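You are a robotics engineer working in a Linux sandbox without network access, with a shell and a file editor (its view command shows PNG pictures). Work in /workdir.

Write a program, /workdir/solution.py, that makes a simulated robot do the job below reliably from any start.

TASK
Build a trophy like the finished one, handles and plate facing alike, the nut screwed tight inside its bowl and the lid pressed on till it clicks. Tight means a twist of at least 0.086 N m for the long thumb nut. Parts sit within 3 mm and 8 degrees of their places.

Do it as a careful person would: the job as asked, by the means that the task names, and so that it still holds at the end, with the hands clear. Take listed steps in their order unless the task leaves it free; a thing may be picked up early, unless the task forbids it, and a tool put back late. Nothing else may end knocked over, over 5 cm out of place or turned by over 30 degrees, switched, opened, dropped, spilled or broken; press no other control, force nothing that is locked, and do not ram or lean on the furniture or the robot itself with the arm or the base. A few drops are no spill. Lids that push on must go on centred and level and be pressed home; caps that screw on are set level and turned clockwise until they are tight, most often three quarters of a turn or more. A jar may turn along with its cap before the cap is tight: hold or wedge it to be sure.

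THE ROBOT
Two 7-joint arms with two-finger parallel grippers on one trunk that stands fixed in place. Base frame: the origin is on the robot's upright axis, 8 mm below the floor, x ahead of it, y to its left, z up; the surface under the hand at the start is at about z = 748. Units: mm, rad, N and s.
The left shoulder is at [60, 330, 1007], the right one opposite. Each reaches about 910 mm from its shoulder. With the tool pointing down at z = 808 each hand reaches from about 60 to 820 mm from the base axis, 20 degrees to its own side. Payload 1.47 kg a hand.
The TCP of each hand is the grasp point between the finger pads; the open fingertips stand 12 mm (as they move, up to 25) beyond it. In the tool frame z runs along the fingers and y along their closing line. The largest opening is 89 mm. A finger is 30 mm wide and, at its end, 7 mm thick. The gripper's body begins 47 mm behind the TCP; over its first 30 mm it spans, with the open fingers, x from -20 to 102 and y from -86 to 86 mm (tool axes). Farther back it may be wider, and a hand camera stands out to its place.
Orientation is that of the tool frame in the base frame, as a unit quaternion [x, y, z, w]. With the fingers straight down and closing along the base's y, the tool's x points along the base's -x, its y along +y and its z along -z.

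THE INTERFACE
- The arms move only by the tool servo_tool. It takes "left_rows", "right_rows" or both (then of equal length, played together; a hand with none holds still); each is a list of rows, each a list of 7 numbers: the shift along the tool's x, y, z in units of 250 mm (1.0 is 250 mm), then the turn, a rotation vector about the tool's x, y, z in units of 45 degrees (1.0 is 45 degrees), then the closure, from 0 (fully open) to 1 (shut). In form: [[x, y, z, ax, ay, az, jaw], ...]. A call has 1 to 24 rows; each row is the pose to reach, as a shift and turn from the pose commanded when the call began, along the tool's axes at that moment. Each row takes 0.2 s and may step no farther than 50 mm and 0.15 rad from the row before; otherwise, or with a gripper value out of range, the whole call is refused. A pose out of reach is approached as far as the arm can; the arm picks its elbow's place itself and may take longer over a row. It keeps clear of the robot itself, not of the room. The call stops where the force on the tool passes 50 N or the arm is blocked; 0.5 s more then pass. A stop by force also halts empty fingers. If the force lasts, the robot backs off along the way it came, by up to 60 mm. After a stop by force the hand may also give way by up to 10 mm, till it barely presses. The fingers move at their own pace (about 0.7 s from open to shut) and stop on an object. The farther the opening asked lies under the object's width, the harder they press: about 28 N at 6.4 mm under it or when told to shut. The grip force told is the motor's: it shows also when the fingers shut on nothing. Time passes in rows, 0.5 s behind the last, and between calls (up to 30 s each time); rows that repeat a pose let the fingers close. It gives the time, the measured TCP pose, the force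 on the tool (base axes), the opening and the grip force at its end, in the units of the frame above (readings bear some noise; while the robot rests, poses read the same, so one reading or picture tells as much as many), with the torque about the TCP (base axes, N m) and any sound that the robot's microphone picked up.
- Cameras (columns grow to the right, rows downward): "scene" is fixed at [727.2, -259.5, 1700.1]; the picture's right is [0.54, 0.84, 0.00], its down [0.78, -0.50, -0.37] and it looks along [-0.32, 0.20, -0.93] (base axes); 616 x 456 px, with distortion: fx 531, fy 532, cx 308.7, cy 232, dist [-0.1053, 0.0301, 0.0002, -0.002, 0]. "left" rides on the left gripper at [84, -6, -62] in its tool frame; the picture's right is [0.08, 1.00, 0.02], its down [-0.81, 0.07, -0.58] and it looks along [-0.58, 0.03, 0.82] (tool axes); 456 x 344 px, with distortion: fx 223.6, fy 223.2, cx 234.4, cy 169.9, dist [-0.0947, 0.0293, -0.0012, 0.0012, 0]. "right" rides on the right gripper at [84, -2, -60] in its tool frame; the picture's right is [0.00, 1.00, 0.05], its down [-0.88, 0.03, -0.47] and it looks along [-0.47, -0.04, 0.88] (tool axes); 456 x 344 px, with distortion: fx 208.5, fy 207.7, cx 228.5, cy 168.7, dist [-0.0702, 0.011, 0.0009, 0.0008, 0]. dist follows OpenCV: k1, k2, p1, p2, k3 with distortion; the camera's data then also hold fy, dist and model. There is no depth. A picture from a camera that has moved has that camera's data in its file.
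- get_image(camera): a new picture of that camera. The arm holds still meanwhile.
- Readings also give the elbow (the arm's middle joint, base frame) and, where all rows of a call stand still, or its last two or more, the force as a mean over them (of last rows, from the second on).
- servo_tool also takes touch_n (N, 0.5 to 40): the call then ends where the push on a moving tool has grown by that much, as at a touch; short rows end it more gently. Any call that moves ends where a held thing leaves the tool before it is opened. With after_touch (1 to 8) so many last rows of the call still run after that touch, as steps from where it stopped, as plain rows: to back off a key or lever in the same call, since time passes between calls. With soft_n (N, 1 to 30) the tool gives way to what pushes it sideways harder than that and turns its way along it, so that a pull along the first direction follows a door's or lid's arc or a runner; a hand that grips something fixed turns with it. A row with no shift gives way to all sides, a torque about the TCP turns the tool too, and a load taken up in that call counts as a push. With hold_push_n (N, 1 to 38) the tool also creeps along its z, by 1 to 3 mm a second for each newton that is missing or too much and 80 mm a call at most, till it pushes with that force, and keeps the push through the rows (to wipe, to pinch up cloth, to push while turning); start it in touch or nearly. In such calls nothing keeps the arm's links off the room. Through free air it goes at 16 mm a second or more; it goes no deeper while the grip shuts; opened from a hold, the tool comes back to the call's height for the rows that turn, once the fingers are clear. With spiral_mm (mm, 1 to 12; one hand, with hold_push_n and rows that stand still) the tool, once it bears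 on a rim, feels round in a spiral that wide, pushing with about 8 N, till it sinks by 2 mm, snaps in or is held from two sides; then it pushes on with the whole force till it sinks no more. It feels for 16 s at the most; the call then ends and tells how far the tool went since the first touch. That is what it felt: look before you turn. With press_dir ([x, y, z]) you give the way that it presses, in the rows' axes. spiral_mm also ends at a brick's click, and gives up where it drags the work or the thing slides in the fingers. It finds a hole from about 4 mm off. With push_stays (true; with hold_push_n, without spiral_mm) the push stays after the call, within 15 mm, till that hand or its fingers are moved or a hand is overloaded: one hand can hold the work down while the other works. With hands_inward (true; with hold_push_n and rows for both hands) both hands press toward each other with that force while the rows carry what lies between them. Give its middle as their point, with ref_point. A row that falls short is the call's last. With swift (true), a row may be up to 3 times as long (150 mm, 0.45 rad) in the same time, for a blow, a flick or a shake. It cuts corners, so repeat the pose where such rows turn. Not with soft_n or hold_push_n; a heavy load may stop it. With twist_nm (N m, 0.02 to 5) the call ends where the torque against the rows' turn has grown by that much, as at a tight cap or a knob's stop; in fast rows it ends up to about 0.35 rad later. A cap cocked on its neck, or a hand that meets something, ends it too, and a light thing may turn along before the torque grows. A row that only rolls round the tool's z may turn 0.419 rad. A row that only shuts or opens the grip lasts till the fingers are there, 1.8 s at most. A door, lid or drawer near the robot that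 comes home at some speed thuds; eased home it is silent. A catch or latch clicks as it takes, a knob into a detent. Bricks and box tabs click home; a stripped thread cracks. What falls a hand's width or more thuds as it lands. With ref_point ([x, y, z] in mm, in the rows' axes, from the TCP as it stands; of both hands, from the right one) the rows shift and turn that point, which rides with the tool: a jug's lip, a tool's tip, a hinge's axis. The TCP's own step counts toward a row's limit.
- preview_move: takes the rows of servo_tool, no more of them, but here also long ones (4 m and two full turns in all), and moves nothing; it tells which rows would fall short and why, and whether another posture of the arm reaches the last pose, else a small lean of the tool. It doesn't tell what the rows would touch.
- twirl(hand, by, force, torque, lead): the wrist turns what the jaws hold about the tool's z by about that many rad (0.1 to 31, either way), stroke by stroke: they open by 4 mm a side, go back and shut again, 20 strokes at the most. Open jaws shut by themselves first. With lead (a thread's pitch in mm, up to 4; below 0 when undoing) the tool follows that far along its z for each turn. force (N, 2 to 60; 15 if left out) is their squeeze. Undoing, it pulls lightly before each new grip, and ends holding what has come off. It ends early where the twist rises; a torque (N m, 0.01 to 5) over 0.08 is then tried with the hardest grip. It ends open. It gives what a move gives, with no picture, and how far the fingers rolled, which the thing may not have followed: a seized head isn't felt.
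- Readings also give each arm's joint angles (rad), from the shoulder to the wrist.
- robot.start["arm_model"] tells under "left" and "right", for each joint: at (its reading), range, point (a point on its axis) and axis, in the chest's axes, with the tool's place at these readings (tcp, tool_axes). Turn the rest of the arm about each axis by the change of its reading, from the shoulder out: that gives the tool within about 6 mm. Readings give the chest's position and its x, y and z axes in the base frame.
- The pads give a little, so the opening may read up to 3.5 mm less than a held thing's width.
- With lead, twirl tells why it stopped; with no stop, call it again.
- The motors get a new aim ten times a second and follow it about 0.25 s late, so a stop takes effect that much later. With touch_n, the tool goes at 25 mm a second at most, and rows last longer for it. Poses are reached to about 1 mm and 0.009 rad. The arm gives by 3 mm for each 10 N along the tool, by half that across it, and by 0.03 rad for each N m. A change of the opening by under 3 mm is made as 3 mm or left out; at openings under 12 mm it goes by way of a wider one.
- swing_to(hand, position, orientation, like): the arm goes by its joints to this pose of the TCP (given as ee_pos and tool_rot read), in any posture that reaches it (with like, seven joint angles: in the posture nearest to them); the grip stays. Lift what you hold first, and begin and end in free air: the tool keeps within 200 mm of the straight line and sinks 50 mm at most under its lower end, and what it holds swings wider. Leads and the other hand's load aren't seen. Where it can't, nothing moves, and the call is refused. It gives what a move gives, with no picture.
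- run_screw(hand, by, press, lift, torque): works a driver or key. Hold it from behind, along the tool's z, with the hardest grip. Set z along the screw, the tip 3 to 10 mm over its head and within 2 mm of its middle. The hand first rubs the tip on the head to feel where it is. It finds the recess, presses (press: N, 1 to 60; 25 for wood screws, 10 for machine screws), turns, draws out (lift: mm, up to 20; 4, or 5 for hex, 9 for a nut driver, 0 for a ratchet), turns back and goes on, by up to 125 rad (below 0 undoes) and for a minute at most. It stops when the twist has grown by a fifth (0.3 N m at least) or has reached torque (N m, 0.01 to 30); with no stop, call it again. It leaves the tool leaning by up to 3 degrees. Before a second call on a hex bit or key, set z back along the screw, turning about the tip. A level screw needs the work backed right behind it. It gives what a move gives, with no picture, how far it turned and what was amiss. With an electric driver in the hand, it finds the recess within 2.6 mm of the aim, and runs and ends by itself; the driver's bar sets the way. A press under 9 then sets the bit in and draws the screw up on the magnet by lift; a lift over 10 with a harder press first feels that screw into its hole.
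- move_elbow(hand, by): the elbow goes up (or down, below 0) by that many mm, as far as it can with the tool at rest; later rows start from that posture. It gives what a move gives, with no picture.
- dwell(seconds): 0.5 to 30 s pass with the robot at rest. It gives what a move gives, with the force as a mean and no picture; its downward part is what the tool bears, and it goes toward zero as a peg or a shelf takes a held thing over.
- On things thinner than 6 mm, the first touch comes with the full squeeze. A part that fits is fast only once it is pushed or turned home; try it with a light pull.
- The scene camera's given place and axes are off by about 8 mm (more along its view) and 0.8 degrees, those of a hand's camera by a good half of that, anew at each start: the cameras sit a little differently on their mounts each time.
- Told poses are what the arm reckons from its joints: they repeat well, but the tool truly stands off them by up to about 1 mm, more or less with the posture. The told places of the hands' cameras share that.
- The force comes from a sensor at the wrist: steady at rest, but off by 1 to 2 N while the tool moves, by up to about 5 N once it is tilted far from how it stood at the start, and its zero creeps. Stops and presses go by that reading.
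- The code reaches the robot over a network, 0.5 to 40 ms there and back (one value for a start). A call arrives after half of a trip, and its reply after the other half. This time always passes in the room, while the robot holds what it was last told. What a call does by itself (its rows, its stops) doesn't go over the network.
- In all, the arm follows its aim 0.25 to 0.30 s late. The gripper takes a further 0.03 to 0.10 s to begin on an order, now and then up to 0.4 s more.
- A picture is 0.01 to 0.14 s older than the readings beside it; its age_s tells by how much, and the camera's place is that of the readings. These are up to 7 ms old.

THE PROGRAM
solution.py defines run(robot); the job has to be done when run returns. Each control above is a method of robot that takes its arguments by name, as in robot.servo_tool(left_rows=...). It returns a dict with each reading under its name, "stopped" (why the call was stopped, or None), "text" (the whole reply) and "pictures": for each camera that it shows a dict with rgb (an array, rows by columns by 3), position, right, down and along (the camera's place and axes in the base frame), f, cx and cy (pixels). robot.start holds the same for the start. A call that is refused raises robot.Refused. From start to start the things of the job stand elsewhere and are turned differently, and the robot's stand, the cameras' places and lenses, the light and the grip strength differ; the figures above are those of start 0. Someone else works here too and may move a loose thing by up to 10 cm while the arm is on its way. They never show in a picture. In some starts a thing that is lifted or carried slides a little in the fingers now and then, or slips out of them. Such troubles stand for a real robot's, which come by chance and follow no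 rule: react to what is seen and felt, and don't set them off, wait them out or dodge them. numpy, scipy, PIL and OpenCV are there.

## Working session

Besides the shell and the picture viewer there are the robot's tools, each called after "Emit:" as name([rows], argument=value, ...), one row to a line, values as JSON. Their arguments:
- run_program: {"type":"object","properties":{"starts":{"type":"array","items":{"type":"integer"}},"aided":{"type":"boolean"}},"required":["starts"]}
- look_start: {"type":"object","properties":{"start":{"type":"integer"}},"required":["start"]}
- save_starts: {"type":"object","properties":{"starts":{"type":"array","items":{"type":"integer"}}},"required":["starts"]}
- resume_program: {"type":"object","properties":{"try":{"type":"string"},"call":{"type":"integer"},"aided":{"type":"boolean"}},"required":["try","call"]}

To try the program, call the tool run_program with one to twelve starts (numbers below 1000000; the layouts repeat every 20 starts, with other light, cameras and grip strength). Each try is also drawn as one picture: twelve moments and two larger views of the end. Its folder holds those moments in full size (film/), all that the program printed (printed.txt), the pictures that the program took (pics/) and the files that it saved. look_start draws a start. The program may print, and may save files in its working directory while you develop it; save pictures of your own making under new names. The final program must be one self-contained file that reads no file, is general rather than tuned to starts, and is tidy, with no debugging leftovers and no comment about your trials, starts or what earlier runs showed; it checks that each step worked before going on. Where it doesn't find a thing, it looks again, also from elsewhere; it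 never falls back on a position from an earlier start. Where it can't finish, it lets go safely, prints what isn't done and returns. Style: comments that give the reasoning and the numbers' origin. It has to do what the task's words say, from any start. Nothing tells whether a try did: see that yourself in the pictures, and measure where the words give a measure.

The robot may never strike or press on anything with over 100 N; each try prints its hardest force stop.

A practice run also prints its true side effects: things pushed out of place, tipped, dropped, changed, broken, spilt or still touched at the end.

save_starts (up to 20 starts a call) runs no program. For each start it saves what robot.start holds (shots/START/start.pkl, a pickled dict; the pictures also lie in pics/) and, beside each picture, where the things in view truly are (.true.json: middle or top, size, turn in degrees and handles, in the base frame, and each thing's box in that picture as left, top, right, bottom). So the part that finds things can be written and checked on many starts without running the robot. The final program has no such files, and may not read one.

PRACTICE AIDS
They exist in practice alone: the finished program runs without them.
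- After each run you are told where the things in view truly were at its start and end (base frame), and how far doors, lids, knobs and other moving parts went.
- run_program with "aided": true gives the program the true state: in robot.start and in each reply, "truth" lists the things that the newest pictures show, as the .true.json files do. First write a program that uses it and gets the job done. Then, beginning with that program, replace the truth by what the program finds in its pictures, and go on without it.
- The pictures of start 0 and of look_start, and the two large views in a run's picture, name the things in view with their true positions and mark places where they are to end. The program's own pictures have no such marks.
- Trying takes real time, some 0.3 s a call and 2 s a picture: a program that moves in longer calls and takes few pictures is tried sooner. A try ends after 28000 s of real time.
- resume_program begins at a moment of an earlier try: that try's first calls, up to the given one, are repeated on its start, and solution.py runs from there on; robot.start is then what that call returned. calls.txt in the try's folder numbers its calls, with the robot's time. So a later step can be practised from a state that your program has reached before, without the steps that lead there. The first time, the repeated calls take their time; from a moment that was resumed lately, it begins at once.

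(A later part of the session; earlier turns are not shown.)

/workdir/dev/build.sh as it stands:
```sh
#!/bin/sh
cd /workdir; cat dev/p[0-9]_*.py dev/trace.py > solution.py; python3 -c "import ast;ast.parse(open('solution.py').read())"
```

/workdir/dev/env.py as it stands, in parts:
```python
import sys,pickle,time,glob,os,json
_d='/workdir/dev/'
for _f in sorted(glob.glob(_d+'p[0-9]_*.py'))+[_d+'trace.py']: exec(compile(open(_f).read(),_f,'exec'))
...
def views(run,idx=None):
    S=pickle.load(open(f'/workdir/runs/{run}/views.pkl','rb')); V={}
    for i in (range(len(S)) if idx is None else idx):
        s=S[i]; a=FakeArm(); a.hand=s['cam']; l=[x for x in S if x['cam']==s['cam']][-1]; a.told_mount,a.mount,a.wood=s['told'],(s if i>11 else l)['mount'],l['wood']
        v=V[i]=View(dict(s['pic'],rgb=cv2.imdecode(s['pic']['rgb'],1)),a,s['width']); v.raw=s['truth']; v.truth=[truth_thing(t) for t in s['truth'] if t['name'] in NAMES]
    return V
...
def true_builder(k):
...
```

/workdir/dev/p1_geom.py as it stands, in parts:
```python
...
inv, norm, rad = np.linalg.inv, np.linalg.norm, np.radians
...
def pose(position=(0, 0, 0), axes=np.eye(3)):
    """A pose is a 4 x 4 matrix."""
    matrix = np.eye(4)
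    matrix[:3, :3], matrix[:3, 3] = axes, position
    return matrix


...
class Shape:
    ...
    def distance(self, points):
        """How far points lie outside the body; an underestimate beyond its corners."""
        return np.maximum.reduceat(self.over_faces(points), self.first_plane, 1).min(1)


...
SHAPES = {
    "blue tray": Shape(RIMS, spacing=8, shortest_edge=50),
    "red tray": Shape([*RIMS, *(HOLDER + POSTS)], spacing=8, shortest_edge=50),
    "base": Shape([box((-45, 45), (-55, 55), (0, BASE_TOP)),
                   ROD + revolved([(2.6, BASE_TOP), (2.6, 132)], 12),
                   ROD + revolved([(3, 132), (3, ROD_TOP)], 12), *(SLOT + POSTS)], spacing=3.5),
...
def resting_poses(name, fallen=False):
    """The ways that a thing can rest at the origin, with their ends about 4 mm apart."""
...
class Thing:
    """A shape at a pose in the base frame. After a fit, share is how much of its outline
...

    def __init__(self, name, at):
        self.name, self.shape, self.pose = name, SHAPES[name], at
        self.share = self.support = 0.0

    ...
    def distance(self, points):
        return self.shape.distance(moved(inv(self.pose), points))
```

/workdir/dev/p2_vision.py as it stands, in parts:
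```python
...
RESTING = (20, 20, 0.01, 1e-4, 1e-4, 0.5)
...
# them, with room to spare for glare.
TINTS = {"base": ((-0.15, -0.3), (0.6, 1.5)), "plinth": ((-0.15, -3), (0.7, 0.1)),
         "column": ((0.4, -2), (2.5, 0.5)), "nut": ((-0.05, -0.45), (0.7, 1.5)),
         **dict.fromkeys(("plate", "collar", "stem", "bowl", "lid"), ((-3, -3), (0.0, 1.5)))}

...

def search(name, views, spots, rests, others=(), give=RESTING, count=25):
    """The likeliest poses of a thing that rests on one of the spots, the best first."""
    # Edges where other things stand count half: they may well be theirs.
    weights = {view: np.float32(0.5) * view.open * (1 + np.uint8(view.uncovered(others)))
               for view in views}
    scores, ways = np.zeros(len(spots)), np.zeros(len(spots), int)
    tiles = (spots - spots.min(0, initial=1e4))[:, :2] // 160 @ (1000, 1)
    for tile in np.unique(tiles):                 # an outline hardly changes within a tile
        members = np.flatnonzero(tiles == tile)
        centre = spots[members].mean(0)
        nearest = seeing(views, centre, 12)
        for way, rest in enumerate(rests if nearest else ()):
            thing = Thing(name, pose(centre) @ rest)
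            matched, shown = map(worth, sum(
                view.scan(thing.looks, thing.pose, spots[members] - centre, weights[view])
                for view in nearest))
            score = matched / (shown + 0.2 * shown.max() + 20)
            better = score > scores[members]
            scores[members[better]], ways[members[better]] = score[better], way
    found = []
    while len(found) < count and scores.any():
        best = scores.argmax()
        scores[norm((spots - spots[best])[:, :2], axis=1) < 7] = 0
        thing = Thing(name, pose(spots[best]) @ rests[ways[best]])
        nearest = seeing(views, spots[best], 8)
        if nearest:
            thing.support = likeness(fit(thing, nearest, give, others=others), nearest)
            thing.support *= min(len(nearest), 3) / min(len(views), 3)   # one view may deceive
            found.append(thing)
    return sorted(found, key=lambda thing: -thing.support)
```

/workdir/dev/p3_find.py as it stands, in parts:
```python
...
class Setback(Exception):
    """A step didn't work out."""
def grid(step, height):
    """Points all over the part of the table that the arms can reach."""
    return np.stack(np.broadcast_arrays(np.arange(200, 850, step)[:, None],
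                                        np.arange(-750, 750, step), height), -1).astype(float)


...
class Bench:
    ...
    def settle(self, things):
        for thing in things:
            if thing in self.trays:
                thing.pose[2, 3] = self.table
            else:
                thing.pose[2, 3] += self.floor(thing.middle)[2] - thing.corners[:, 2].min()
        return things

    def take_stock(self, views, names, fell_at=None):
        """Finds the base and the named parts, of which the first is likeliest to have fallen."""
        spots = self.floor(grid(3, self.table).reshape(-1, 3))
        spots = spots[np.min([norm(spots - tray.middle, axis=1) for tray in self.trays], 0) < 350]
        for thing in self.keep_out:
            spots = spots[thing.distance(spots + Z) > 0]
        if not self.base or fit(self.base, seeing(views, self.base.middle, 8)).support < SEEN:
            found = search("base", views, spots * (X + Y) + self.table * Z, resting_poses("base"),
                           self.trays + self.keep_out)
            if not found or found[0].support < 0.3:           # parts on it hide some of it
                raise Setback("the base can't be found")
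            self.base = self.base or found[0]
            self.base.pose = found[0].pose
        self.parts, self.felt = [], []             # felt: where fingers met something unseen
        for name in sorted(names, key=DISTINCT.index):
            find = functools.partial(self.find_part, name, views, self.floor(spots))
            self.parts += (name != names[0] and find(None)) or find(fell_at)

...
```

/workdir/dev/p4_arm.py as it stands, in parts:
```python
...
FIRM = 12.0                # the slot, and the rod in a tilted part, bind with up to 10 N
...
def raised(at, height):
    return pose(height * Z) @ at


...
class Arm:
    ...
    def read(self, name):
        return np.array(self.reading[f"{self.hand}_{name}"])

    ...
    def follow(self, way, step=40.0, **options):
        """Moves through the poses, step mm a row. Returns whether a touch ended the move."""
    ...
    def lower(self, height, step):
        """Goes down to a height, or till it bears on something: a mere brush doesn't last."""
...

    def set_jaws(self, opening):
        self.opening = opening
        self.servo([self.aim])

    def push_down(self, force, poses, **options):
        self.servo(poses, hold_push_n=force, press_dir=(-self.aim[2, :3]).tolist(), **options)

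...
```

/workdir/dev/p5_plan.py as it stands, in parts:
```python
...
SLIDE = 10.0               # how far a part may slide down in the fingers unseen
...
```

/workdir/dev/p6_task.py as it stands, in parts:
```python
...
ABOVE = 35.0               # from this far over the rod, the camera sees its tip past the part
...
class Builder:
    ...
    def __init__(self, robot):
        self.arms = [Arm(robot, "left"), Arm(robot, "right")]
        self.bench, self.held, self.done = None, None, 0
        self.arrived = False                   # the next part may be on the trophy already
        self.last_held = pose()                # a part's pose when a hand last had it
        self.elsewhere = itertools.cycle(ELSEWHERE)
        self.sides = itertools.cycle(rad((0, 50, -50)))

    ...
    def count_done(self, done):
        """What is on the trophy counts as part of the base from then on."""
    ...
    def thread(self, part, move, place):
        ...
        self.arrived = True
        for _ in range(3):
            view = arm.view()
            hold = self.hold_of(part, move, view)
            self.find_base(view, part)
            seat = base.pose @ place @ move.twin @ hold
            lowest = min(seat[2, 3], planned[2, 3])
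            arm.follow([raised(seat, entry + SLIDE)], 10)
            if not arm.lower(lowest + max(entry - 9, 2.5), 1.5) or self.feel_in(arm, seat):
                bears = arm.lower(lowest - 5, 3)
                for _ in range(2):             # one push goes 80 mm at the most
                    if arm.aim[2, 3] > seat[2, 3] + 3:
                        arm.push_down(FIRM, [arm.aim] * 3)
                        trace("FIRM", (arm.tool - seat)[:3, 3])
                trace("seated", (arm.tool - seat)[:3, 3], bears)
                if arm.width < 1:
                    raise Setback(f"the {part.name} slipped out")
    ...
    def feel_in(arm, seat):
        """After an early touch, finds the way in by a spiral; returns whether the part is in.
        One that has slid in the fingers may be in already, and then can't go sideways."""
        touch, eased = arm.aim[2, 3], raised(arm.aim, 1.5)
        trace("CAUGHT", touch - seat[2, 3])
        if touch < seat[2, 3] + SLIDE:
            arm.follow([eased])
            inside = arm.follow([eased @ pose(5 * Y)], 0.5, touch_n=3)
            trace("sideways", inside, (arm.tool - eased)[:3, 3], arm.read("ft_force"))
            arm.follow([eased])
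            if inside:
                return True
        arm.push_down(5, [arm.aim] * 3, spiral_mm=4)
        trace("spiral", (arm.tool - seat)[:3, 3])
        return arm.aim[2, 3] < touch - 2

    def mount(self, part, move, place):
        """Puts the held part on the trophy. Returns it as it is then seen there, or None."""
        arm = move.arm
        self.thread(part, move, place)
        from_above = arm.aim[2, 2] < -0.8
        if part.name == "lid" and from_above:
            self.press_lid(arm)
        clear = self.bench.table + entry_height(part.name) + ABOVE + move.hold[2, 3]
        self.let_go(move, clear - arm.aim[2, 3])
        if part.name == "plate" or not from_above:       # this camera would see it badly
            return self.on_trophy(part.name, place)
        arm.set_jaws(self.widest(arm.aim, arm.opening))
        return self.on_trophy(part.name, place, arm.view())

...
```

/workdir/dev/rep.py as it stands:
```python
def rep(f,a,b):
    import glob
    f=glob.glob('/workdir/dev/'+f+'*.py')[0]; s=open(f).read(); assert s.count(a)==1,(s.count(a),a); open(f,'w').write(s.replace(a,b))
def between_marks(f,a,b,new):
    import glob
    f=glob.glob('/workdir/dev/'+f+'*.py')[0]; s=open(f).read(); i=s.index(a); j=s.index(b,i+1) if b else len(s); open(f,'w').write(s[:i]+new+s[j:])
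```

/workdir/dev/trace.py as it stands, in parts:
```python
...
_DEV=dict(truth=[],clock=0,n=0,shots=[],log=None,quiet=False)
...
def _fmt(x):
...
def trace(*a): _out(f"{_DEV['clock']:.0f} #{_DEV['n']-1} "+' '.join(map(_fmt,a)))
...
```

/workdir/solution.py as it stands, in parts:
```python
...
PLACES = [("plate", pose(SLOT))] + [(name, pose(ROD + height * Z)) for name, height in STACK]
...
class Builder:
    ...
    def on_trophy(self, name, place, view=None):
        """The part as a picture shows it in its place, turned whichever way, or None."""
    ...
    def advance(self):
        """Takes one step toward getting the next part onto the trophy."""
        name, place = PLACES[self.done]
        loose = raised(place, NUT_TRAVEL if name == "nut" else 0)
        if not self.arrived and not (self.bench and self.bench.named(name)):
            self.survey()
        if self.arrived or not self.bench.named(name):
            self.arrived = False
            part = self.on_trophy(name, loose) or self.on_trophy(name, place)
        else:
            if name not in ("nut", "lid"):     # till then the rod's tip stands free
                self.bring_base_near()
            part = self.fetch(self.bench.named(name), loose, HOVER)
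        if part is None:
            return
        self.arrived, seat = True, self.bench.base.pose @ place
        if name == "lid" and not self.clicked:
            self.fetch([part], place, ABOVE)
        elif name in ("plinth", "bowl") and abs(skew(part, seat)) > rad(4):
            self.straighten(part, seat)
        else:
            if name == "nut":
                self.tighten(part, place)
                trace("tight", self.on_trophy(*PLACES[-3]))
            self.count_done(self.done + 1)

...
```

```bash
cd /workdir && export OMP_NUM_THREADS=1 OPENBLAS_NUM_THREADS=1; cat > /tmp/e.py <<'EOF'
import sys; sys.path.insert(0,'/workdir/dev')
from rep import *
between_marks('p6','''            if not arm.lower(lowest + max(entry - 9''','''    def mount(self''','''            arm.lower(lowest + entry - 3, 1.5)
            bears = arm.lower(lowest - 5, 3)
            while bears and self.coax(arm, seat[2, 3], entry):
                bears = arm.lower(lowest - 5, 3)
            trace("seated", (arm.tool - seat)[:3, 3], bears)
            if arm.width < 1:
                raise Setback(f"the {part.name} slipped out")
            if not bears and self.done > 1:
                self.count_done(self.done - 1)
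                raise Setback(f"nothing bears the {part.name}")
            # The plate can also go down outside its posts, 6 mm across from the slot.
            _, across, high = (arm.aim - seat)[:3, 3] @ base.pose[:3, :3]
            if high < SLIDE and (part.name != "plate" or abs(across) < 3.5):
                return
            arm.follow([raised(arm.aim, planned[2, 3] + entry + ABOVE - arm.aim[2, 3])], 5)
        raise Setback(f"the {part.name} doesn't go down to its place")

    @staticmethod
    def coax(arm, seat_height, entry):
        """Gets a part past what it has caught on; returns whether it sank. A spiral comes last,
        because it drags the whole trophy about once the part is in."""
        touch = arm.aim[2, 3]
        if touch < seat_height + 2.5:
            return False
        arm.push_down(FIRM, [arm.aim] * 6)
        trace("CAUGHT", touch - seat_height, arm.aim[2, 3] - seat_height)
        if arm.aim[2, 3] > touch - 2 and arm.lower(touch - 5, 1.5):
            # A part that has slid in the fingers is in early, and then can't go sideways.
            if touch > seat_height + SLIDE or (entry < SLIDE and not arm.hemmed_in()):
                before = arm.aim
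                arm.push_down(5, [arm.aim] * 3, spiral_mm=4)
                trace("spiral", (arm.tool - before)[:3, 3])
        return arm.aim[2, 3] < touch - 2

''')
rep('p6','''                before = arm.aim
                arm.push_down(5, [arm.aim] * 3, spiral_mm=4)
                trace("spiral", (arm.tool - before)[:3, 3])
''','''                arm.push_down(5, [arm.aim] * 3, spiral_mm=4)
                trace("spiral", arm.reading["text"].split("first touch:")[-1][:22].strip())
''')
rep('p4','''    def set_jaws(self, opening):''','''    def hemmed_in(self):
        """Whether the held part, eased off what it bears on, meets something at its side."""
        eased = raised(self.aim, 1.5)
        self.follow([eased])
        met = self.follow([eased @ pose(5 * Y)], 0.5, touch_n=2.5)     # 4 N tip the trophy
        trace("sideways", met, (self.tool - eased)[:3, 3], self.read("ft_force"))
        self.follow([eased])
        return met

    def set_jaws(self, opening):''')
rep('p1','''    def __init__(self, name, at):
        self.name, self.shape, self.pose = name, SHAPES[name], at''','''    def __init__(self, name, at, shape=None):
        self.name, self.shape, self.pose = name, shape or SHAPES[name], at''')
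rep('p2','''others=(), give=RESTING, count=25):
    """The likeliest poses''','''others=(), give=RESTING, shape=None):
    """The 25 likeliest poses''')
rep('p2','''Thing(name, pose(centre) @ rest)''','''Thing(name, pose(centre) @ rest, shape)''')
rep('p2','''len(found) < count''','''len(found) < 25''')
rep('p2','''Thing(name, pose(spots[best]) @ rests[ways[best]])''','''Thing(name, pose(spots[best]) @ rests[ways[best]], shape)''')
rep('p2','''TINTS = {"base": ((-0.15, -0.3), (0.6, 1.5)), "plinth": ((-0.15, -3), (0.7, 0.1)),
         "column": ((0.4, -2), (2.5, 0.5)), "nut": ((-0.05, -0.45), (0.7, 1.5)),
''','''TINTS = {"plinth": ((-0.15, -3), (0.7, 0.1)), "column": ((0.4, -2), (2.5, 0.5)),
         "nut": ((-0.05, -0.45), (0.7, 1.5)),
''')
rep('p3','''                           self.trays + self.keep_out)
            if not found or found[0].support < 0.3:           # parts on it hide some of it''','''                           self.trays + self.keep_out, shape=self.base and self.base.shape)
            trace("stock base", *found[:2])
            if not found or found[0].support < 0.35:''')
EOF
python3 /tmp/e.py; cat > dev/t44.py <<'EOF'
exec(open('/workdir/dev/env.py').read())
from multiprocessing import Pool
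cv2.setNumThreads(1)
def one(a):
    run,first,done=a.split(':'); first=int(first); _DEV['quiet']=True
    V=list(views(run,range(first,first+12)).values()); _DEV['truth']=[t for v in V for t in v.raw]
    B=true_builder(int(run.split('start')[1])%20); b=B.bench; b.table=float(re.search(r'SURVEY (\S+)',open(f'runs/{run}/trace.txt').read())[1]); b.settle(b.trays); B.count_done(int(done))
    spots=grid(3,b.table).reshape(-1,3); spots = spots[np.min([norm(spots - tray.middle, axis=1) for tray in b.trays], 0) < 350]
    for k in b.keep_out: k.pose[2,3]=b.table; spots=spots[k.distance(spots+Z)>0]
    t0=time.time(); F=search('base',V,spots,resting_poses('base'),b.trays+b.keep_out,shape=b.base.shape)
    other=next(f for f in F if norm((f.pose-F[0].pose)[:3,3])>5)
    return f'{a[9:]} {time.time()-t0:.0f}s {_fmt(F[0])} next {other.support:.2f}'
for o in Pool(2).imap(one,sys.argv[1:]): print(o,flush=True)
EOF
python3 dev/t44.py 032_start134:{47,59,71}:7 032_start{120,121,122,123,124,126,130,132,135,136,138}:0:0
```

```text
134:47:7 146s <base 0.61 [499.16  28.88 805.  ] y-112 t0 E[ 0.16  0.88 -1.  ] t0 dy-1> next 0.59
134:59:7 151s <base 0.65 [499.15  28.53 805.  ] y-112 t0 E[ 0.15  0.53 -1.  ] t0 dy-1> next 0.59
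134:71:7 108s <base 0.64 [499.44  28.03 805.  ] y-111 t0 E[ 0.44  0.03 -1.  ] t0 dy0> next 0.59
120:0:0 32s <base 0.70 [602.86 -87.84 813.58] y-99 t0 E[-0.14  0.16 -1.42] t0 dy-0> next 0.37
121:0:0 35s <base 0.71 [ 624.24 -100.42  811.1 ] y-5 t0 E[0.24 0.58 0.1 ] t0 dy0> next 0.44
122:0:0 31s <base 0.72 [471.96  63.24 804.86] y-14 t0 E[ 0.96  0.24 -0.14] t0 dy0> next 0.37
123:0:0 38s <base 0.73 [489.46 -23.37 820.56] y56 t0 E[ 0.46 -1.37 -1.44] t0 dy0> next 0.40
124:0:0 28s <base 0.72 [422.76  71.2  809.7 ] y-130 t0 E[-0.24  0.2  -0.3 ] t0 dy-0> next 0.37
126:0:0 33s <base 0.70 [ 611.46 -124.14  815.39] y-150 t0 E[0.46 0.86 0.39] t0 dy0> next 0.35
130:0:0 34s <base 0.75 [460.31 -45.83 823.82] y-165 t0 E[ 0.31 -0.83 -0.18] t0 dy0> next 0.46
132:0:0 29s <base 0.72 [555.29 123.31 813.04] y-152 t0 E[ 0.29  0.31 -0.96] t0 dy0> next 0.38
135:0:0 32s <base 0.71 [566.44 126.94 805.82] y-221 t0 E[-0.56 -0.06  0.82] t0 dy0> next 0.44
136:0:0 35s <base 0.68 [464.77 122.12 817.08] y-267 t0 E[-0.23  0.12 -0.92] t0 dy-0> next 0.40
138:0:0 31s <base 0.68 [695.32 -92.67 820.61] y-59 t0 E[-0.68  1.33  0.61] t0 dy-0> next 0.48
```

```bash
cd /workdir && python3 - <<'EOF'
import sys; sys.path.insert(0,'/workdir/dev')
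from rep import *
rep('p6','''arm.lower(lowest + entry - 3, 1.5)''','''arm.lower(lowest + entry - 5, 1.5)                 # slowly where it may strike''')
rep('p6','''seat_height + 2.5:''','''seat_height + 3:''')
rep('p6','''                trace("tight", self.on_trophy(*PLACES[-3]))
''','')
EOF
sh dev/build.sh; grep -n "def thread" -A62 solution.py | cut -d- -f2- | head -64
```

```text
1506:    def thread(self, part, move, place):
        """Carries the held part over its place, feels it onto the rod or into the slot,
        and lowers it until it bears."""
        arm, base = move.arm, self.bench.base
        entry = entry_height(part.name) - place[2, 3]
        planned = base.pose @ place @ move.twin @ move.hold
        arm.follow(carrying_way(self.bench, part, move, raised(planned, entry + ABOVE)), 30)
        self.arrived = True
        for _ in range(3):
            view = arm.view()
            hold = self.hold_of(part, move, view)
            self.find_base(view, part)
            seat = base.pose @ place @ move.twin @ hold
            lowest = min(seat[2, 3], planned[2, 3])
            arm.follow([raised(seat, entry + SLIDE)], 10)
            arm.lower(lowest + entry - 5, 1.5)                 # slowly where it may strike
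            bears = arm.lower(lowest - 5, 3)
            while bears and self.coax(arm, seat[2, 3], entry):
                bears = arm.lower(lowest - 5, 3)
            trace("seated", (arm.tool - seat)[:3, 3], bears)
            if arm.width < 1:
                raise Setback(f"the {part.name} slipped out")
            if not bears and self.done > 1:
                self.count_done(self.done - 1)
                raise Setback(f"nothing bears the {part.name}")
            # The plate can also go down outside its posts, 6 mm across from the slot.
            _, across, high = (arm.aim - seat)[:3, 3] @ base.pose[:3, :3]
            if high < SLIDE and (part.name != "plate" or abs(across) < 3.5):
                return
            arm.follow([raised(arm.aim, planned[2, 3] + entry + ABOVE - arm.aim[2, 3])], 5)
        raise Setback(f"the {part.name} doesn't go down to its place")

    @staticmethod
    def coax(arm, seat_height, entry):
        """Gets a part past what it has caught on; returns whether it sank. A spiral comes last,
        because it drags the whole trophy about once the part is in."""
        touch = arm.aim[2, 3]
        if touch < seat_height + 3:
            return False
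        arm.push_down(FIRM, [arm.aim] * 6)
        trace("CAUGHT", touch - seat_height, arm.aim[2, 3] - seat_height)
        if arm.aim[2, 3] > touch - 2 and arm.lower(touch - 5, 1.5):
            # A part that has slid in the fingers is in early, and then can't go sideways.
            if touch > seat_height + SLIDE or (entry < SLIDE and not arm.hemmed_in()):
                arm.push_down(5, [arm.aim] * 3, spiral_mm=4)
                trace("spiral", arm.reading["text"].split("first touch:")[-1][:22].strip())
        return arm.aim[2, 3] < touch - 2

    def mount(self, part, move, place):
        """Puts the held part on the trophy. Returns it as it is then seen there, or None."""
        arm = move.arm
        self.thread(part, move, place)
        from_above = arm.aim[2, 2] < -0.8
        if part.name == "lid" and from_above:
            self.press_lid(arm)
        clear = self.bench.table + entry_height(part.name) + ABOVE + move.hold[2, 3]
        self.let_go(move, clear - arm.aim[2, 3])
        if part.name == "plate" or not from_above:       # this camera would see it badly
            return self.on_trophy(part.name, place)
        arm.set_jaws(self.widest(arm.aim, arm.opening))
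        return self.on_trophy(part.name, place, arm.view())

    def press_lid(self, arm):
```

Emit:
run_program(starts=[134,140,145,147,148,149,151,153,154,157,159], aided=true)

```text
start 134: the program ran to its end; ended at 611 s after 265 calls; force stops 0; side effects: none; picture: runs/033_start134/film.png
truly, at the start (base frame, mm): marble trophy base middle [501.0, 15.0, 806.0], turned -128.0 degrees; trophy plate middle [442.0, -238.0, 751.0], turned 13.0 degrees; trophy plinth middle [488.0, -148.0, 742.0], turned -154.0 degrees; trophy collar middle [415.0, -74.0, 739.0], turned 51.0 degrees; trophy column middle [376.0, -163.0, 756.0], turned 25.0 degrees; trophy collar middle [406.0, 315.0, 739.0], turned -26.0 degrees; trophy stem middle [429.0, 233.0, 747.0], turned -30.0 degrees; trophy bowl middle [479.0, 270.0, 753.0], turned 134.0 degrees; long thumb nut middle [430.0, 190.0, 755.0], turned -11.0 degrees; star lid middle [509.0, 178.0, 766.0], turned -100.0 degrees; red trophy parts tray middle [437.0, -162.0, 740.0], turned -117.0 degrees; paint brush middle [587.0, -186.0, 737.0], turned 83.0 degrees; blue trophy parts tray middle [459.0, 239.0, 738.0], turned -83.0 degrees; paint brush middle [626.0, -170.0, 737.0], turned 88.0 degrees; blunt pencil middle [516.0, -416.0, 735.0], turned 124.0 degrees; wooden door plaque middle [738.0, -139.0, 737.0], turned 83.0 degrees
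truly, at the end (base frame, mm): marble trophy base middle [500.0, 16.0, 806.0], turned -128.0 degrees; trophy plate middle [467.0, 42.0, 777.0], turned -128.0 degrees; trophy plinth middle [512.0, 7.0, 768.0], turned -128.0 degrees; trophy collar middle [512.0, 7.0, 829.0], turned -23.0 degrees; trophy column middle [512.0, 7.0, 804.0], turned -103.0 degrees; trophy collar middle [512.0, 7.0, 779.0], turned 32.0 degrees; trophy stem middle [512.0, 7.0, 845.0], turned -161.0 degrees; trophy bowl middle [512.0, 7.0, 875.0], turned 52.0 degrees; star lid middle [512.0, 7.0, 918.0], turned -128.0 degrees; finished trophy middle [526.0, 493.0, 840.0], turned -101.0 degrees; blunt pencil middle [516.0, -416.0, 735.0], turned 124.0 degrees
truly, parts that move: glue gun stand switch turns from -12 (shut) to 12 (open) degrees: -12 at the start, -12 to -12 on the way, -12 at the end; sharpener crank turns from 0 (shut) to 360 (open) degrees: -0 at the start, -0 to -0 on the way, -0 at the end
The trophy is built: the nut is tight and the lid has clicked.
clock 611 real 1341 pics 51

start 140: the program ran to its end; ended at 742 s after 308 calls; force stops 0; side effects: none; picture: runs/033_start140/film.png
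truly, at the start (base frame, mm): marble trophy base middle [603.0, -88.0, 808.0], turned -99.0 degrees; trophy plate middle [500.0, -176.0, 754.0], turned -170.0 degrees; trophy plinth middle [450.0, -261.0, 745.0], turned -85.0 degrees; trophy collar middle [521.0, -303.0, 742.0], turned -66.0 degrees; trophy column middle [569.0, -240.0, 759.0], turned -73.0 degrees; trophy collar middle [583.0, 75.0, 742.0], turned -75.0 degrees; trophy stem middle [591.0, 134.0, 750.0], turned -155.0 degrees; trophy bowl middle [510.0, 115.0, 756.0], turned -132.0 degrees; long thumb nut middle [552.0, 209.0, 746.0], turned -40.0 degrees; star lid middle [466.0, -424.0, 764.0], turned 21.0 degrees; blue trophy parts tray middle [543.0, 158.0, 741.0], turned 81.0 degrees; red trophy parts tray middle [499.0, -251.0, 743.0], turned 56.0 degrees; finished trophy middle [655.0, 378.0, 843.0], turned -84.0 degrees; paint brush middle [637.0, -316.0, 739.0], turned 74.0 degrees; paint brush middle [684.0, -310.0, 739.0], turned 77.0 degrees; greeting card middle [771.0, 174.0, 734.0], turned -94.0 degrees
truly, at the end (base frame, mm): marble trophy base middle [604.0, -88.0, 808.0], turned -99.0 degrees; trophy plate middle [562.0, -81.0, 780.0], turned -99.0 degrees; trophy plinth middle [618.0, -90.0, 771.0], turned 171.0 degrees; trophy collar middle [618.0, -91.0, 782.0], turned -68.0 degrees; trophy column middle [618.0, -90.0, 807.0], turned -95.0 degrees; trophy collar middle [618.0, -91.0, 832.0], turned 117.0 degrees; trophy stem middle [618.0, -90.0, 848.0], turned -52.0 degrees; trophy bowl middle [618.0, -90.0, 878.0], turned 80.0 degrees; long thumb nut middle [617.0, -90.0, 891.0], turned 91.0 degrees; star lid middle [618.0, -90.0, 920.0], turned -99.0 degrees
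The trophy is built: the nut is tight and the lid has clicked.
clock 742 real 1438 pics 58

start 145: the program ran to its end; ended at 1254 s after 590 calls; force stops 0; side effects: none; picture: runs/033_start145/film.png
truly, at the start (base frame, mm): marble trophy base middle [513.0, 73.0, 805.0], turned 11.0 degrees; trophy plate middle [482.0, -158.0, 751.0], turned -53.0 degrees; trophy plinth middle [463.0, -77.0, 742.0], turned -80.0 degrees; trophy collar middle [380.0, -102.0, 739.0], turned 22.0 degrees; trophy column middle [396.0, -152.0, 756.0], turned 7.0 degrees; trophy collar middle [449.0, 353.0, 739.0], turned -71.0 degrees; trophy stem middle [452.0, 261.0, 747.0], turned -172.0 degrees; trophy bowl middle [503.0, 315.0, 753.0], turned 118.0 degrees; long thumb nut middle [436.0, -279.0, 739.0], turned -177.0 degrees; star lid middle [508.0, -304.0, 761.0], turned 159.0 degrees; red trophy parts tray middle [442.0, -122.0, 740.0], turned -82.0 degrees; paint brush middle [579.0, -219.0, 736.0], turned 99.0 degrees; blue trophy parts tray middle [480.0, 280.0, 738.0], turned -97.0 degrees; paint brush middle [630.0, -179.0, 736.0], turned 86.0 degrees; blunt pencil middle [548.0, -464.0, 734.0], turned 58.0 degrees; blunt pencil middle [609.0, -448.0, 734.0], turned 82.0 degrees
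truly, at the end (base frame, mm): marble trophy base middle [513.0, 73.0, 805.0], turned 12.0 degrees; trophy plate middle [520.0, 32.0, 777.0], turned 12.0 degrees; trophy plinth middle [509.0, 87.0, 768.0], turned -168.0 degrees; trophy collar middle [510.0, 87.0, 828.0], turned -69.0 degrees; trophy column middle [509.0, 87.0, 804.0], turned 14.0 degrees; trophy collar middle [510.0, 87.0, 779.0], turned -126.0 degrees; trophy bowl middle [511.0, 89.0, 876.0], turned -169.0 degrees; long thumb nut middle [524.0, 100.0, 889.0], turned -112.0 degrees; star lid middle [508.0, -304.0, 761.0], turned 159.0 degrees; blunt pencil middle [548.0, -464.0, 734.0], turned 58.0 degrees
truly, parts that move: glue gun stand switch turns from -12 (shut) to 12 (open) degrees: -12 at the start, -12 to -12 on the way, -12 at the end; sharpener crank turns from 0 (shut) to 360 (open) degrees: -0 at the start, -0 to -0 on the way, -0 at the end; shavings drawer slides from 0 (shut) to 60 (open) mm: 0 at the start, 0 to 0 on the way, 0 at the end
Setback with the column: the column isn't where it was
Setback with the nut: the nut isn't where it was
Setback with the nut: it found no way there; nothing moved
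Not done, still to be fitted: nut, lid
clock 1254 real 1823 pics 193

start 147: the program ran to its end; ended at 679 s after 293 calls; force stops 0; side effects: none; picture: runs/033_start147/film.png
truly, at the start (base frame, mm): marble trophy base middle [568.0, 40.0, 824.0], turned -172.0 degrees; trophy plate middle [543.0, -117.0, 770.0], turned 172.0 degrees; trophy plinth middle [554.0, -172.0, 761.0], turned 71.0 degrees; trophy collar middle [645.0, -170.0, 758.0], turned 164.0 degrees; trophy column middle [626.0, -114.0, 775.0], turned 177.0 degrees; trophy collar middle [608.0, 207.0, 758.0], turned 176.0 degrees; trophy stem middle [627.0, 270.0, 766.0], turned -150.0 degrees; trophy bowl middle [524.0, 234.0, 772.0], turned 161.0 degrees; long thumb nut middle [556.0, 303.0, 762.0], turned 69.0 degrees; star lid middle [610.0, -301.0, 780.0], turned 24.0 degrees; red trophy parts tray middle [592.0, -140.0, 759.0], turned 93.0 degrees; paint brush middle [726.0, -155.0, 755.0], turned 86.0 degrees; blue trophy parts tray middle [581.0, 264.0, 757.0], turned 80.0 degrees; paint brush middle [751.0, -123.0, 755.0], turned 86.0 degrees; blunt pencil middle [671.0, -386.0, 753.0], turned 65.0 degrees
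truly, at the end (base frame, mm): marble trophy base middle [569.0, 40.0, 824.0], turned -172.0 degrees; trophy plate middle [563.0, 82.0, 796.0], turned -172.0 degrees; trophy plinth middle [571.0, 26.0, 787.0], turned 98.0 degrees; trophy collar middle [571.0, 27.0, 848.0], turned 66.0 degrees; trophy column middle [571.0, 27.0, 823.0], turned 100.0 degrees; trophy collar middle [571.0, 26.0, 798.0], turned -84.0 degrees; trophy stem middle [571.0, 26.0, 864.0], turned 48.0 degrees; trophy bowl middle [571.0, 26.0, 894.0], turned -173.0 degrees; long thumb nut middle [571.0, 27.0, 907.0], turned 51.0 degrees; star lid middle [571.0, 26.0, 936.0], turned 8.0 degrees
The trophy is built: the nut is tight and the lid has clicked.
clock 679 real 1385 pics 56

start 148: the program ran to its end; ended at 651 s after 272 calls; force stops 0; side effects: none; picture: runs/033_start148/film.png
truly, at the start (base frame, mm): marble trophy base middle [545.0, -130.0, 813.0], turned 159.0 degrees; trophy plate middle [555.0, 18.0, 759.0], turned -165.0 degrees; trophy plinth middle [551.0, 128.0, 750.0], turned 72.0 degrees; trophy collar middle [477.0, 132.0, 747.0], turned 94.0 degrees; trophy column middle [455.0, 67.0, 764.0], turned -116.0 degrees; trophy collar middle [399.0, -243.0, 747.0], turned 140.0 degrees; trophy stem middle [374.0, -316.0, 755.0], turned -71.0 degrees; trophy bowl middle [473.0, -240.0, 761.0], turned -141.0 degrees; long thumb nut middle [427.0, -372.0, 751.0], turned 180.0 degrees; star lid middle [419.0, -479.0, 770.0], turned 175.0 degrees; blue trophy parts tray middle [426.0, -303.0, 746.0], turned -97.0 degrees; red trophy parts tray middle [517.0, 85.0, 748.0], turned -102.0 degrees; paint brush middle [568.0, -373.0, 745.0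], turned 91.0 degrees; paint brush middle [603.0, -362.0, 745.0], turned 82.0 degrees; finished trophy middle [574.0, 284.0, 848.0], turned -130.0 degrees; blunt pencil middle [500.0, -609.0, 743.0], turned 53.0 degrees
truly, at the end (base frame, mm): marble trophy base middle [545.0, -130.0, 813.0], turned 159.0 degrees; trophy plate middle [561.0, -91.0, 785.0], turned 159.0 degrees; trophy plinth middle [541.0, -143.0, 776.0], turned 69.0 degrees; trophy collar middle [540.0, -143.0, 837.0], turned -174.0 degrees; trophy column middle [540.0, -143.0, 812.0], turned 154.0 degrees; trophy collar middle [541.0, -143.0, 787.0], turned 157.0 degrees; trophy stem middle [541.0, -143.0, 853.0], turned -60.0 degrees; trophy bowl middle [541.0, -143.0, 883.0], turned -21.0 degrees; long thumb nut middle [540.0, -143.0, 896.0], turned 80.0 degrees; star lid middle [541.0, -143.0, 925.0], turned 159.0 degrees; blunt pencil middle [500.0, -609.0, 743.0], turned 53.0 degrees; blue trophy parts tray middle [426.0, -302.0, 746.0], turned -97.0 degrees
The trophy is built: the nut is tight and the lid has clicked.
clock 650 real 1349 pics 53

start 149: the program ran to its end; ended at 695 s after 299 calls; force stops 0; side effects: none; picture: runs/033_start149/film.png
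truly, at the start (base frame, mm): marble trophy base middle [569.0, -12.0, 810.0], turned 134.0 degrees; trophy plate middle [569.0, 169.0, 756.0], turned 87.0 degrees; trophy plinth middle [631.0, 241.0, 747.0], turned 118.0 degrees; trophy collar middle [558.0, 274.0, 744.0], turned 71.0 degrees; trophy column middle [517.0, 221.0, 761.0], turned -132.0 degrees; trophy collar middle [476.0, -148.0, 744.0], turned 87.0 degrees; trophy stem middle [491.0, -198.0, 752.0], turned 51.0 degrees; trophy bowl middle [557.0, -150.0, 758.0], turned 127.0 degrees; long thumb nut middle [479.0, -377.0, 744.0], turned 122.0 degrees; star lid middle [532.0, -253.0, 770.0], turned 85.0 degrees; red trophy parts tray middle [563.0, 216.0, 745.0], turned -121.0 degrees; blue trophy parts tray middle [511.0, -209.0, 743.0], turned -86.0 degrees; paint brush middle [647.0, -254.0, 741.0], turned 80.0 degrees; finished trophy middle [607.0, 440.0, 844.0], turned -68.0 degrees; paint brush middle [672.0, -258.0, 741.0], turned 83.0 degrees; blunt pencil middle [558.0, -494.0, 739.0], turned 81.0 degrees
truly, at the end (base frame, mm): marble trophy base middle [570.0, -12.0, 810.0], turned 134.0 degrees; trophy plate middle [601.0, 17.0, 782.0], turned 134.0 degrees; trophy plinth middle [560.0, -22.0, 773.0], turned 44.0 degrees; trophy collar middle [560.0, -22.0, 833.0], turned -94.0 degrees; trophy column middle [560.0, -22.0, 808.0], turned 15.0 degrees; trophy collar middle [560.0, -22.0, 784.0], turned -154.0 degrees; trophy stem middle [560.0, -22.0, 849.0], turned -100.0 degrees; trophy bowl middle [560.0, -22.0, 879.0], turned 134.0 degrees; long thumb nut middle [560.0, -22.0, 892.0], turned 103.0 degrees; star lid middle [560.0, -22.0, 922.0], turned -47.0 degrees; finished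 trophy middle [607.0, 440.0, 844.0], turned -68.0 degrees; blunt pencil middle [558.0, -494.0, 739.0], turned 81.0 degrees
truly, parts that move: sharpener crank turns from 0 (shut) to 360 (open) degrees: -0 at the start, -0 to -0 on the way, -0 at the end
The trophy is built: the nut is tight and the lid has clicked.
clock 695 real 1386 pics 56

start 151: the program ran to its end; ended at 628 s after 269 calls; force stops 0; side effects: none; picture: runs/033_start151/film.png
truly, at the start (base frame, mm): marble trophy base middle [548.0, -127.0, 811.0], turned -1.0 degrees; trophy plate middle [625.0, -394.0, 756.0], turned -11.0 degrees; trophy plinth middle [624.0, -292.0, 747.0], turned -85.0 degrees; trophy collar middle [562.0, -267.0, 744.0], turned 96.0 degrees; trophy column middle [560.0, -354.0, 761.0], turned 39.0 degrees; trophy collar middle [531.0, 133.0, 744.0], turned -96.0 degrees; trophy stem middle [515.0, 78.0, 752.0], turned 60.0 degrees; trophy bowl middle [616.0, 138.0, 758.0], turned 70.0 degrees; long thumb nut middle [601.0, -500.0, 744.0], turned 112.0 degrees; star lid middle [594.0, 8.0, 771.0], turned -34.0 degrees; red trophy parts tray middle [592.0, -329.0, 745.0], turned -97.0 degrees; blue trophy parts tray middle [572.0, 73.0, 743.0], turned -97.0 degrees; paint brush middle [716.0, -364.0, 742.0], turned 89.0 degrees; paint brush middle [770.0, -338.0, 742.0], turned 89.0 degrees
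truly, at the end (base frame, mm): marble trophy base middle [548.0, -127.0, 811.0], turned -1.0 degrees; trophy plate middle [548.0, -169.0, 782.0], turned -1.0 degrees; trophy plinth middle [548.0, -113.0, 773.0], turned -90.0 degrees; trophy collar middle [548.0, -113.0, 784.0], turned 13.0 degrees; trophy column middle [549.0, -113.0, 809.0], turned -13.0 degrees; trophy collar middle [549.0, -113.0, 834.0], turned -81.0 degrees; trophy stem middle [549.0, -113.0, 850.0], turned 179.0 degrees; trophy bowl middle [548.0, -113.0, 880.0], turned -1.0 degrees; long thumb nut middle [548.0, -113.0, 893.0], turned -93.0 degrees; star lid middle [548.0, -113.0, 923.0], turned 180.0 degrees
The trophy is built: the nut is tight and the lid has clicked.
clock 628 real 1307 pics 53

start 153: the program ran to its end; ended at 777 s after 319 calls; force stops 0; side effects: none; picture: runs/033_start153/film.png
truly, at the start (base frame, mm): marble trophy base middle [609.0, -8.0, 812.0], turned 75.0 degrees; trophy plate middle [497.0, -158.0, 758.0], turned 77.0 degrees; trophy plinth middle [514.0, -286.0, 749.0], turned -29.0 degrees; trophy collar middle [595.0, -245.0, 746.0], turned -144.0 degrees; trophy column middle [586.0, -184.0, 763.0], turned 142.0 degrees; trophy collar middle [508.0, 141.0, 746.0], turned -164.0 degrees; trophy stem middle [549.0, 224.0, 754.0], turned 166.0 degrees; trophy bowl middle [442.0, 180.0, 760.0], turned 167.0 degrees; long thumb nut middle [610.0, -334.0, 746.0], turned 29.0 degrees; star lid middle [482.0, 260.0, 772.0], turned 91.0 degrees; red trophy parts tray middle [544.0, -218.0, 747.0], turned 99.0 degrees; blue trophy parts tray middle [509.0, 216.0, 745.0], turned 76.0 degrees; paint brush middle [710.0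, -273.0, 743.0], turned 102.0 degrees
truly, at the end (base frame, mm): marble trophy base middle [609.0, -7.0, 812.0], turned 75.0 degrees; trophy plate middle [650.0, -18.0, 784.0], turned 75.0 degrees; trophy plinth middle [596.0, -4.0, 775.0], turned 75.0 degrees; trophy collar middle [595.0, -4.0, 786.0], turned 175.0 degrees; trophy column middle [596.0, -4.0, 811.0], turned -149.0 degrees; trophy collar middle [596.0, -3.0, 836.0], turned -176.0 degrees; trophy stem middle [595.0, -3.0, 852.0], turned -53.0 degrees; trophy bowl middle [596.0, -4.0, 882.0], turned -106.0 degrees; star lid middle [596.0, -4.0, 924.0], turned 75.0 degrees; finished trophy middle [557.0, 394.0, 846.0], turned -104.0 degrees
The trophy is built: the nut is tight and the lid has clicked.
clock 777 real 1484 pics 69

start 154: the program ran to its end; ended at 658 s after 276 calls; force stops 0; side effects: none; picture: runs/033_start154/film.png
truly, at the start (base frame, mm): marble trophy base middle [501.0, 15.0, 818.0], turned -128.0 degrees; trophy plate middle [442.0, -238.0, 764.0], turned 13.0 degrees; trophy plinth middle [488.0, -148.0, 755.0], turned -154.0 degrees; trophy collar middle [415.0, -74.0, 752.0], turned 51.0 degrees; trophy column middle [376.0, -163.0, 769.0], turned 25.0 degrees; trophy collar middle [406.0, 315.0, 752.0], turned -26.0 degrees; trophy stem middle [429.0, 233.0, 760.0], turned -30.0 degrees; trophy bowl middle [479.0, 270.0, 766.0], turned 134.0 degrees; long thumb nut middle [430.0, 190.0, 768.0], turned -11.0 degrees; star lid middle [509.0, 178.0, 778.0], turned -100.0 degrees; red trophy parts tray middle [437.0, -162.0, 753.0], turned -117.0 degrees; paint brush middle [587.0, -186.0, 749.0], turned 83.0 degrees; blue trophy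 parts tray middle [459.0, 239.0, 751.0], turned -83.0 degrees; paint brush middle [626.0, -170.0, 749.0], turned 88.0 degrees; blunt pencil middle [516.0, -416.0, 747.0], turned 124.0 degrees; finished trophy middle [526.0, 493.0, 852.0], turned -101.0 degrees
truly, at the end (base frame, mm): marble trophy base middle [501.0, 15.0, 818.0], turned -128.0 degrees; trophy plate middle [468.0, 41.0, 790.0], turned -129.0 degrees; trophy plinth middle [512.0, 6.0, 781.0], turned -129.0 degrees; trophy collar middle [512.0, 5.0, 841.0], turned 64.0 degrees; trophy column middle [512.0, 5.0, 816.0], turned -95.0 degrees; trophy collar middle [512.0, 5.0, 792.0], turned 32.0 degrees; trophy stem middle [512.0, 5.0, 857.0], turned 174.0 degrees; trophy bowl middle [512.0, 5.0, 887.0], turned 51.0 degrees; star lid middle [512.0, 5.0, 930.0], turned -128.0 degrees; finished trophy middle [526.0, 493.0, 852.0], turned -101.0 degrees; blunt pencil middle [516.0, -416.0, 747.0], turned 124.0 degrees
truly, parts that move: glue gun stand switch turns from -12 (shut) to 12 (open) degrees: -12 at the start, -12 to -12 on the way, -12 at the end; shavings drawer slides from 0 (shut) to 60 (open) mm: 0 at the start, 0 to 0 on the way, 0 at the end; sharpener crank turns from 0 (shut) to 360 (open) degrees: -0 at the start, -0 to -0 on the way, -0 at the end
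The trophy is built: the nut is tight and the lid has clicked.
clock 658 real 1379 pics 53

start 157: the program ran to its end; ended at 644 s after 270 calls; force stops 0; side effects: none; picture: runs/033_start157/film.png
truly, at the start (base frame, mm): marble trophy base middle [563.0, -82.0, 818.0], turned -114.0 degrees; trophy plate middle [556.0, 91.0, 763.0], turned -76.0 degrees; trophy plinth middle [558.0, 184.0, 754.0], turned -5.0 degrees; trophy collar middle [472.0, 171.0, 751.0], turned 75.0 degrees; trophy column middle [512.0, 97.0, 768.0], turned -180.0 degrees; trophy collar middle [397.0, -211.0, 751.0], turned -109.0 degrees; trophy stem middle [384.0, -267.0, 759.0], turned 85.0 degrees; trophy bowl middle [457.0, -246.0, 765.0], turned -77.0 degrees; long thumb nut middle [425.0, -348.0, 755.0], turned 148.0 degrees; star lid middle [471.0, -447.0, 774.0], turned -153.0 degrees; blue trophy parts tray middle [441.0, -273.0, 750.0], turned -98.0 degrees; red trophy parts tray middle [538.0, 133.0, 752.0], turned -82.0 degrees; paint brush middle [634.0, -355.0, 749.0], turned 81.0 degrees; paint brush middle [663.0, -327.0, 749.0], turned 84.0 degrees
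truly, at the end (base frame, mm): marble trophy base middle [563.0, -81.0, 818.0], turned -114.0 degrees; trophy plate middle [525.0, -64.0, 789.0], turned -113.0 degrees; trophy plinth middle [576.0, -87.0, 780.0], turned -114.0 degrees; trophy collar middle [577.0, -87.0, 791.0], turned 164.0 degrees; trophy column middle [576.0, -86.0, 816.0], turned 90.0 degrees; trophy collar middle [576.0, -87.0, 841.0], turned 148.0 degrees; trophy stem middle [576.0, -86.0, 857.0], turned -177.0 degrees; trophy bowl middle [576.0, -86.0, 887.0], turned -114.0 degrees; long thumb nut middle [576.0, -87.0, 900.0], turned 105.0 degrees; star lid middle [576.0, -86.0, 930.0], turned -114.0 degrees
The trophy is built: the nut is tight and the lid has clicked.
clock 644 real 1338 pics 53

start 159: the program ran to its end; ended at 697 s after 294 calls; force stops 0; side effects: none; picture: runs/033_start159/film.png
truly, at the start (base frame, mm): marble trophy base middle [629.0, 160.0, 823.0], turned 53.0 degrees; trophy plate middle [591.0, -9.0, 769.0], turned -150.0 degrees; trophy plinth middle [600.0, -121.0, 760.0], turned 15.0 degrees; trophy collar middle [668.0, -91.0, 757.0], turned 113.0 degrees; trophy column middle [666.0, -25.0, 774.0], turned 60.0 degrees; trophy collar middle [595.0, 328.0, 757.0], turned 158.0 degrees; trophy stem middle [576.0, 391.0, 765.0], turned 169.0 degrees; trophy bowl middle [501.0, 317.0, 771.0], turned -13.0 degrees; long thumb nut middle [564.0, 445.0, 761.0], turned -22.0 degrees; star lid middle [648.0, -218.0, 779.0], turned 34.0 degrees; red trophy parts tray middle [631.0, -63.0, 758.0], turned 103.0 degrees; paint brush middle [752.0, -59.0, 754.0], turned 97.0 degrees; blue trophy parts tray middle [543.0, 356.0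, 756.0], turned 105.0 degrees; paint brush middle [788.0, -52.0, 754.0], turned 98.0 degrees
truly, at the end (base frame, mm): marble trophy base middle [628.0, 160.0, 823.0], turned 54.0 degrees; trophy plate middle [662.0, 135.0, 795.0], turned 54.0 degrees; trophy plinth middle [617.0, 167.0, 786.0], turned -36.0 degrees; trophy collar middle [617.0, 167.0, 797.0], turned 71.0 degrees; trophy column middle [617.0, 168.0, 822.0], turned 115.0 degrees; trophy collar middle [617.0, 167.0, 846.0], turned -18.0 degrees; trophy stem middle [617.0, 167.0, 862.0], turned -122.0 degrees; trophy bowl middle [617.0, 167.0, 892.0], turned 54.0 degrees; long thumb nut middle [617.0, 168.0, 905.0], turned -137.0 degrees; star lid middle [617.0, 167.0, 935.0], turned 54.0 degrees; finished trophy middle [556.0, 614.0, 857.0], turned -24.0 degrees
The trophy is built: the nut is tight and the lid has clicked.
clock 696 real 1402 pics 57
```

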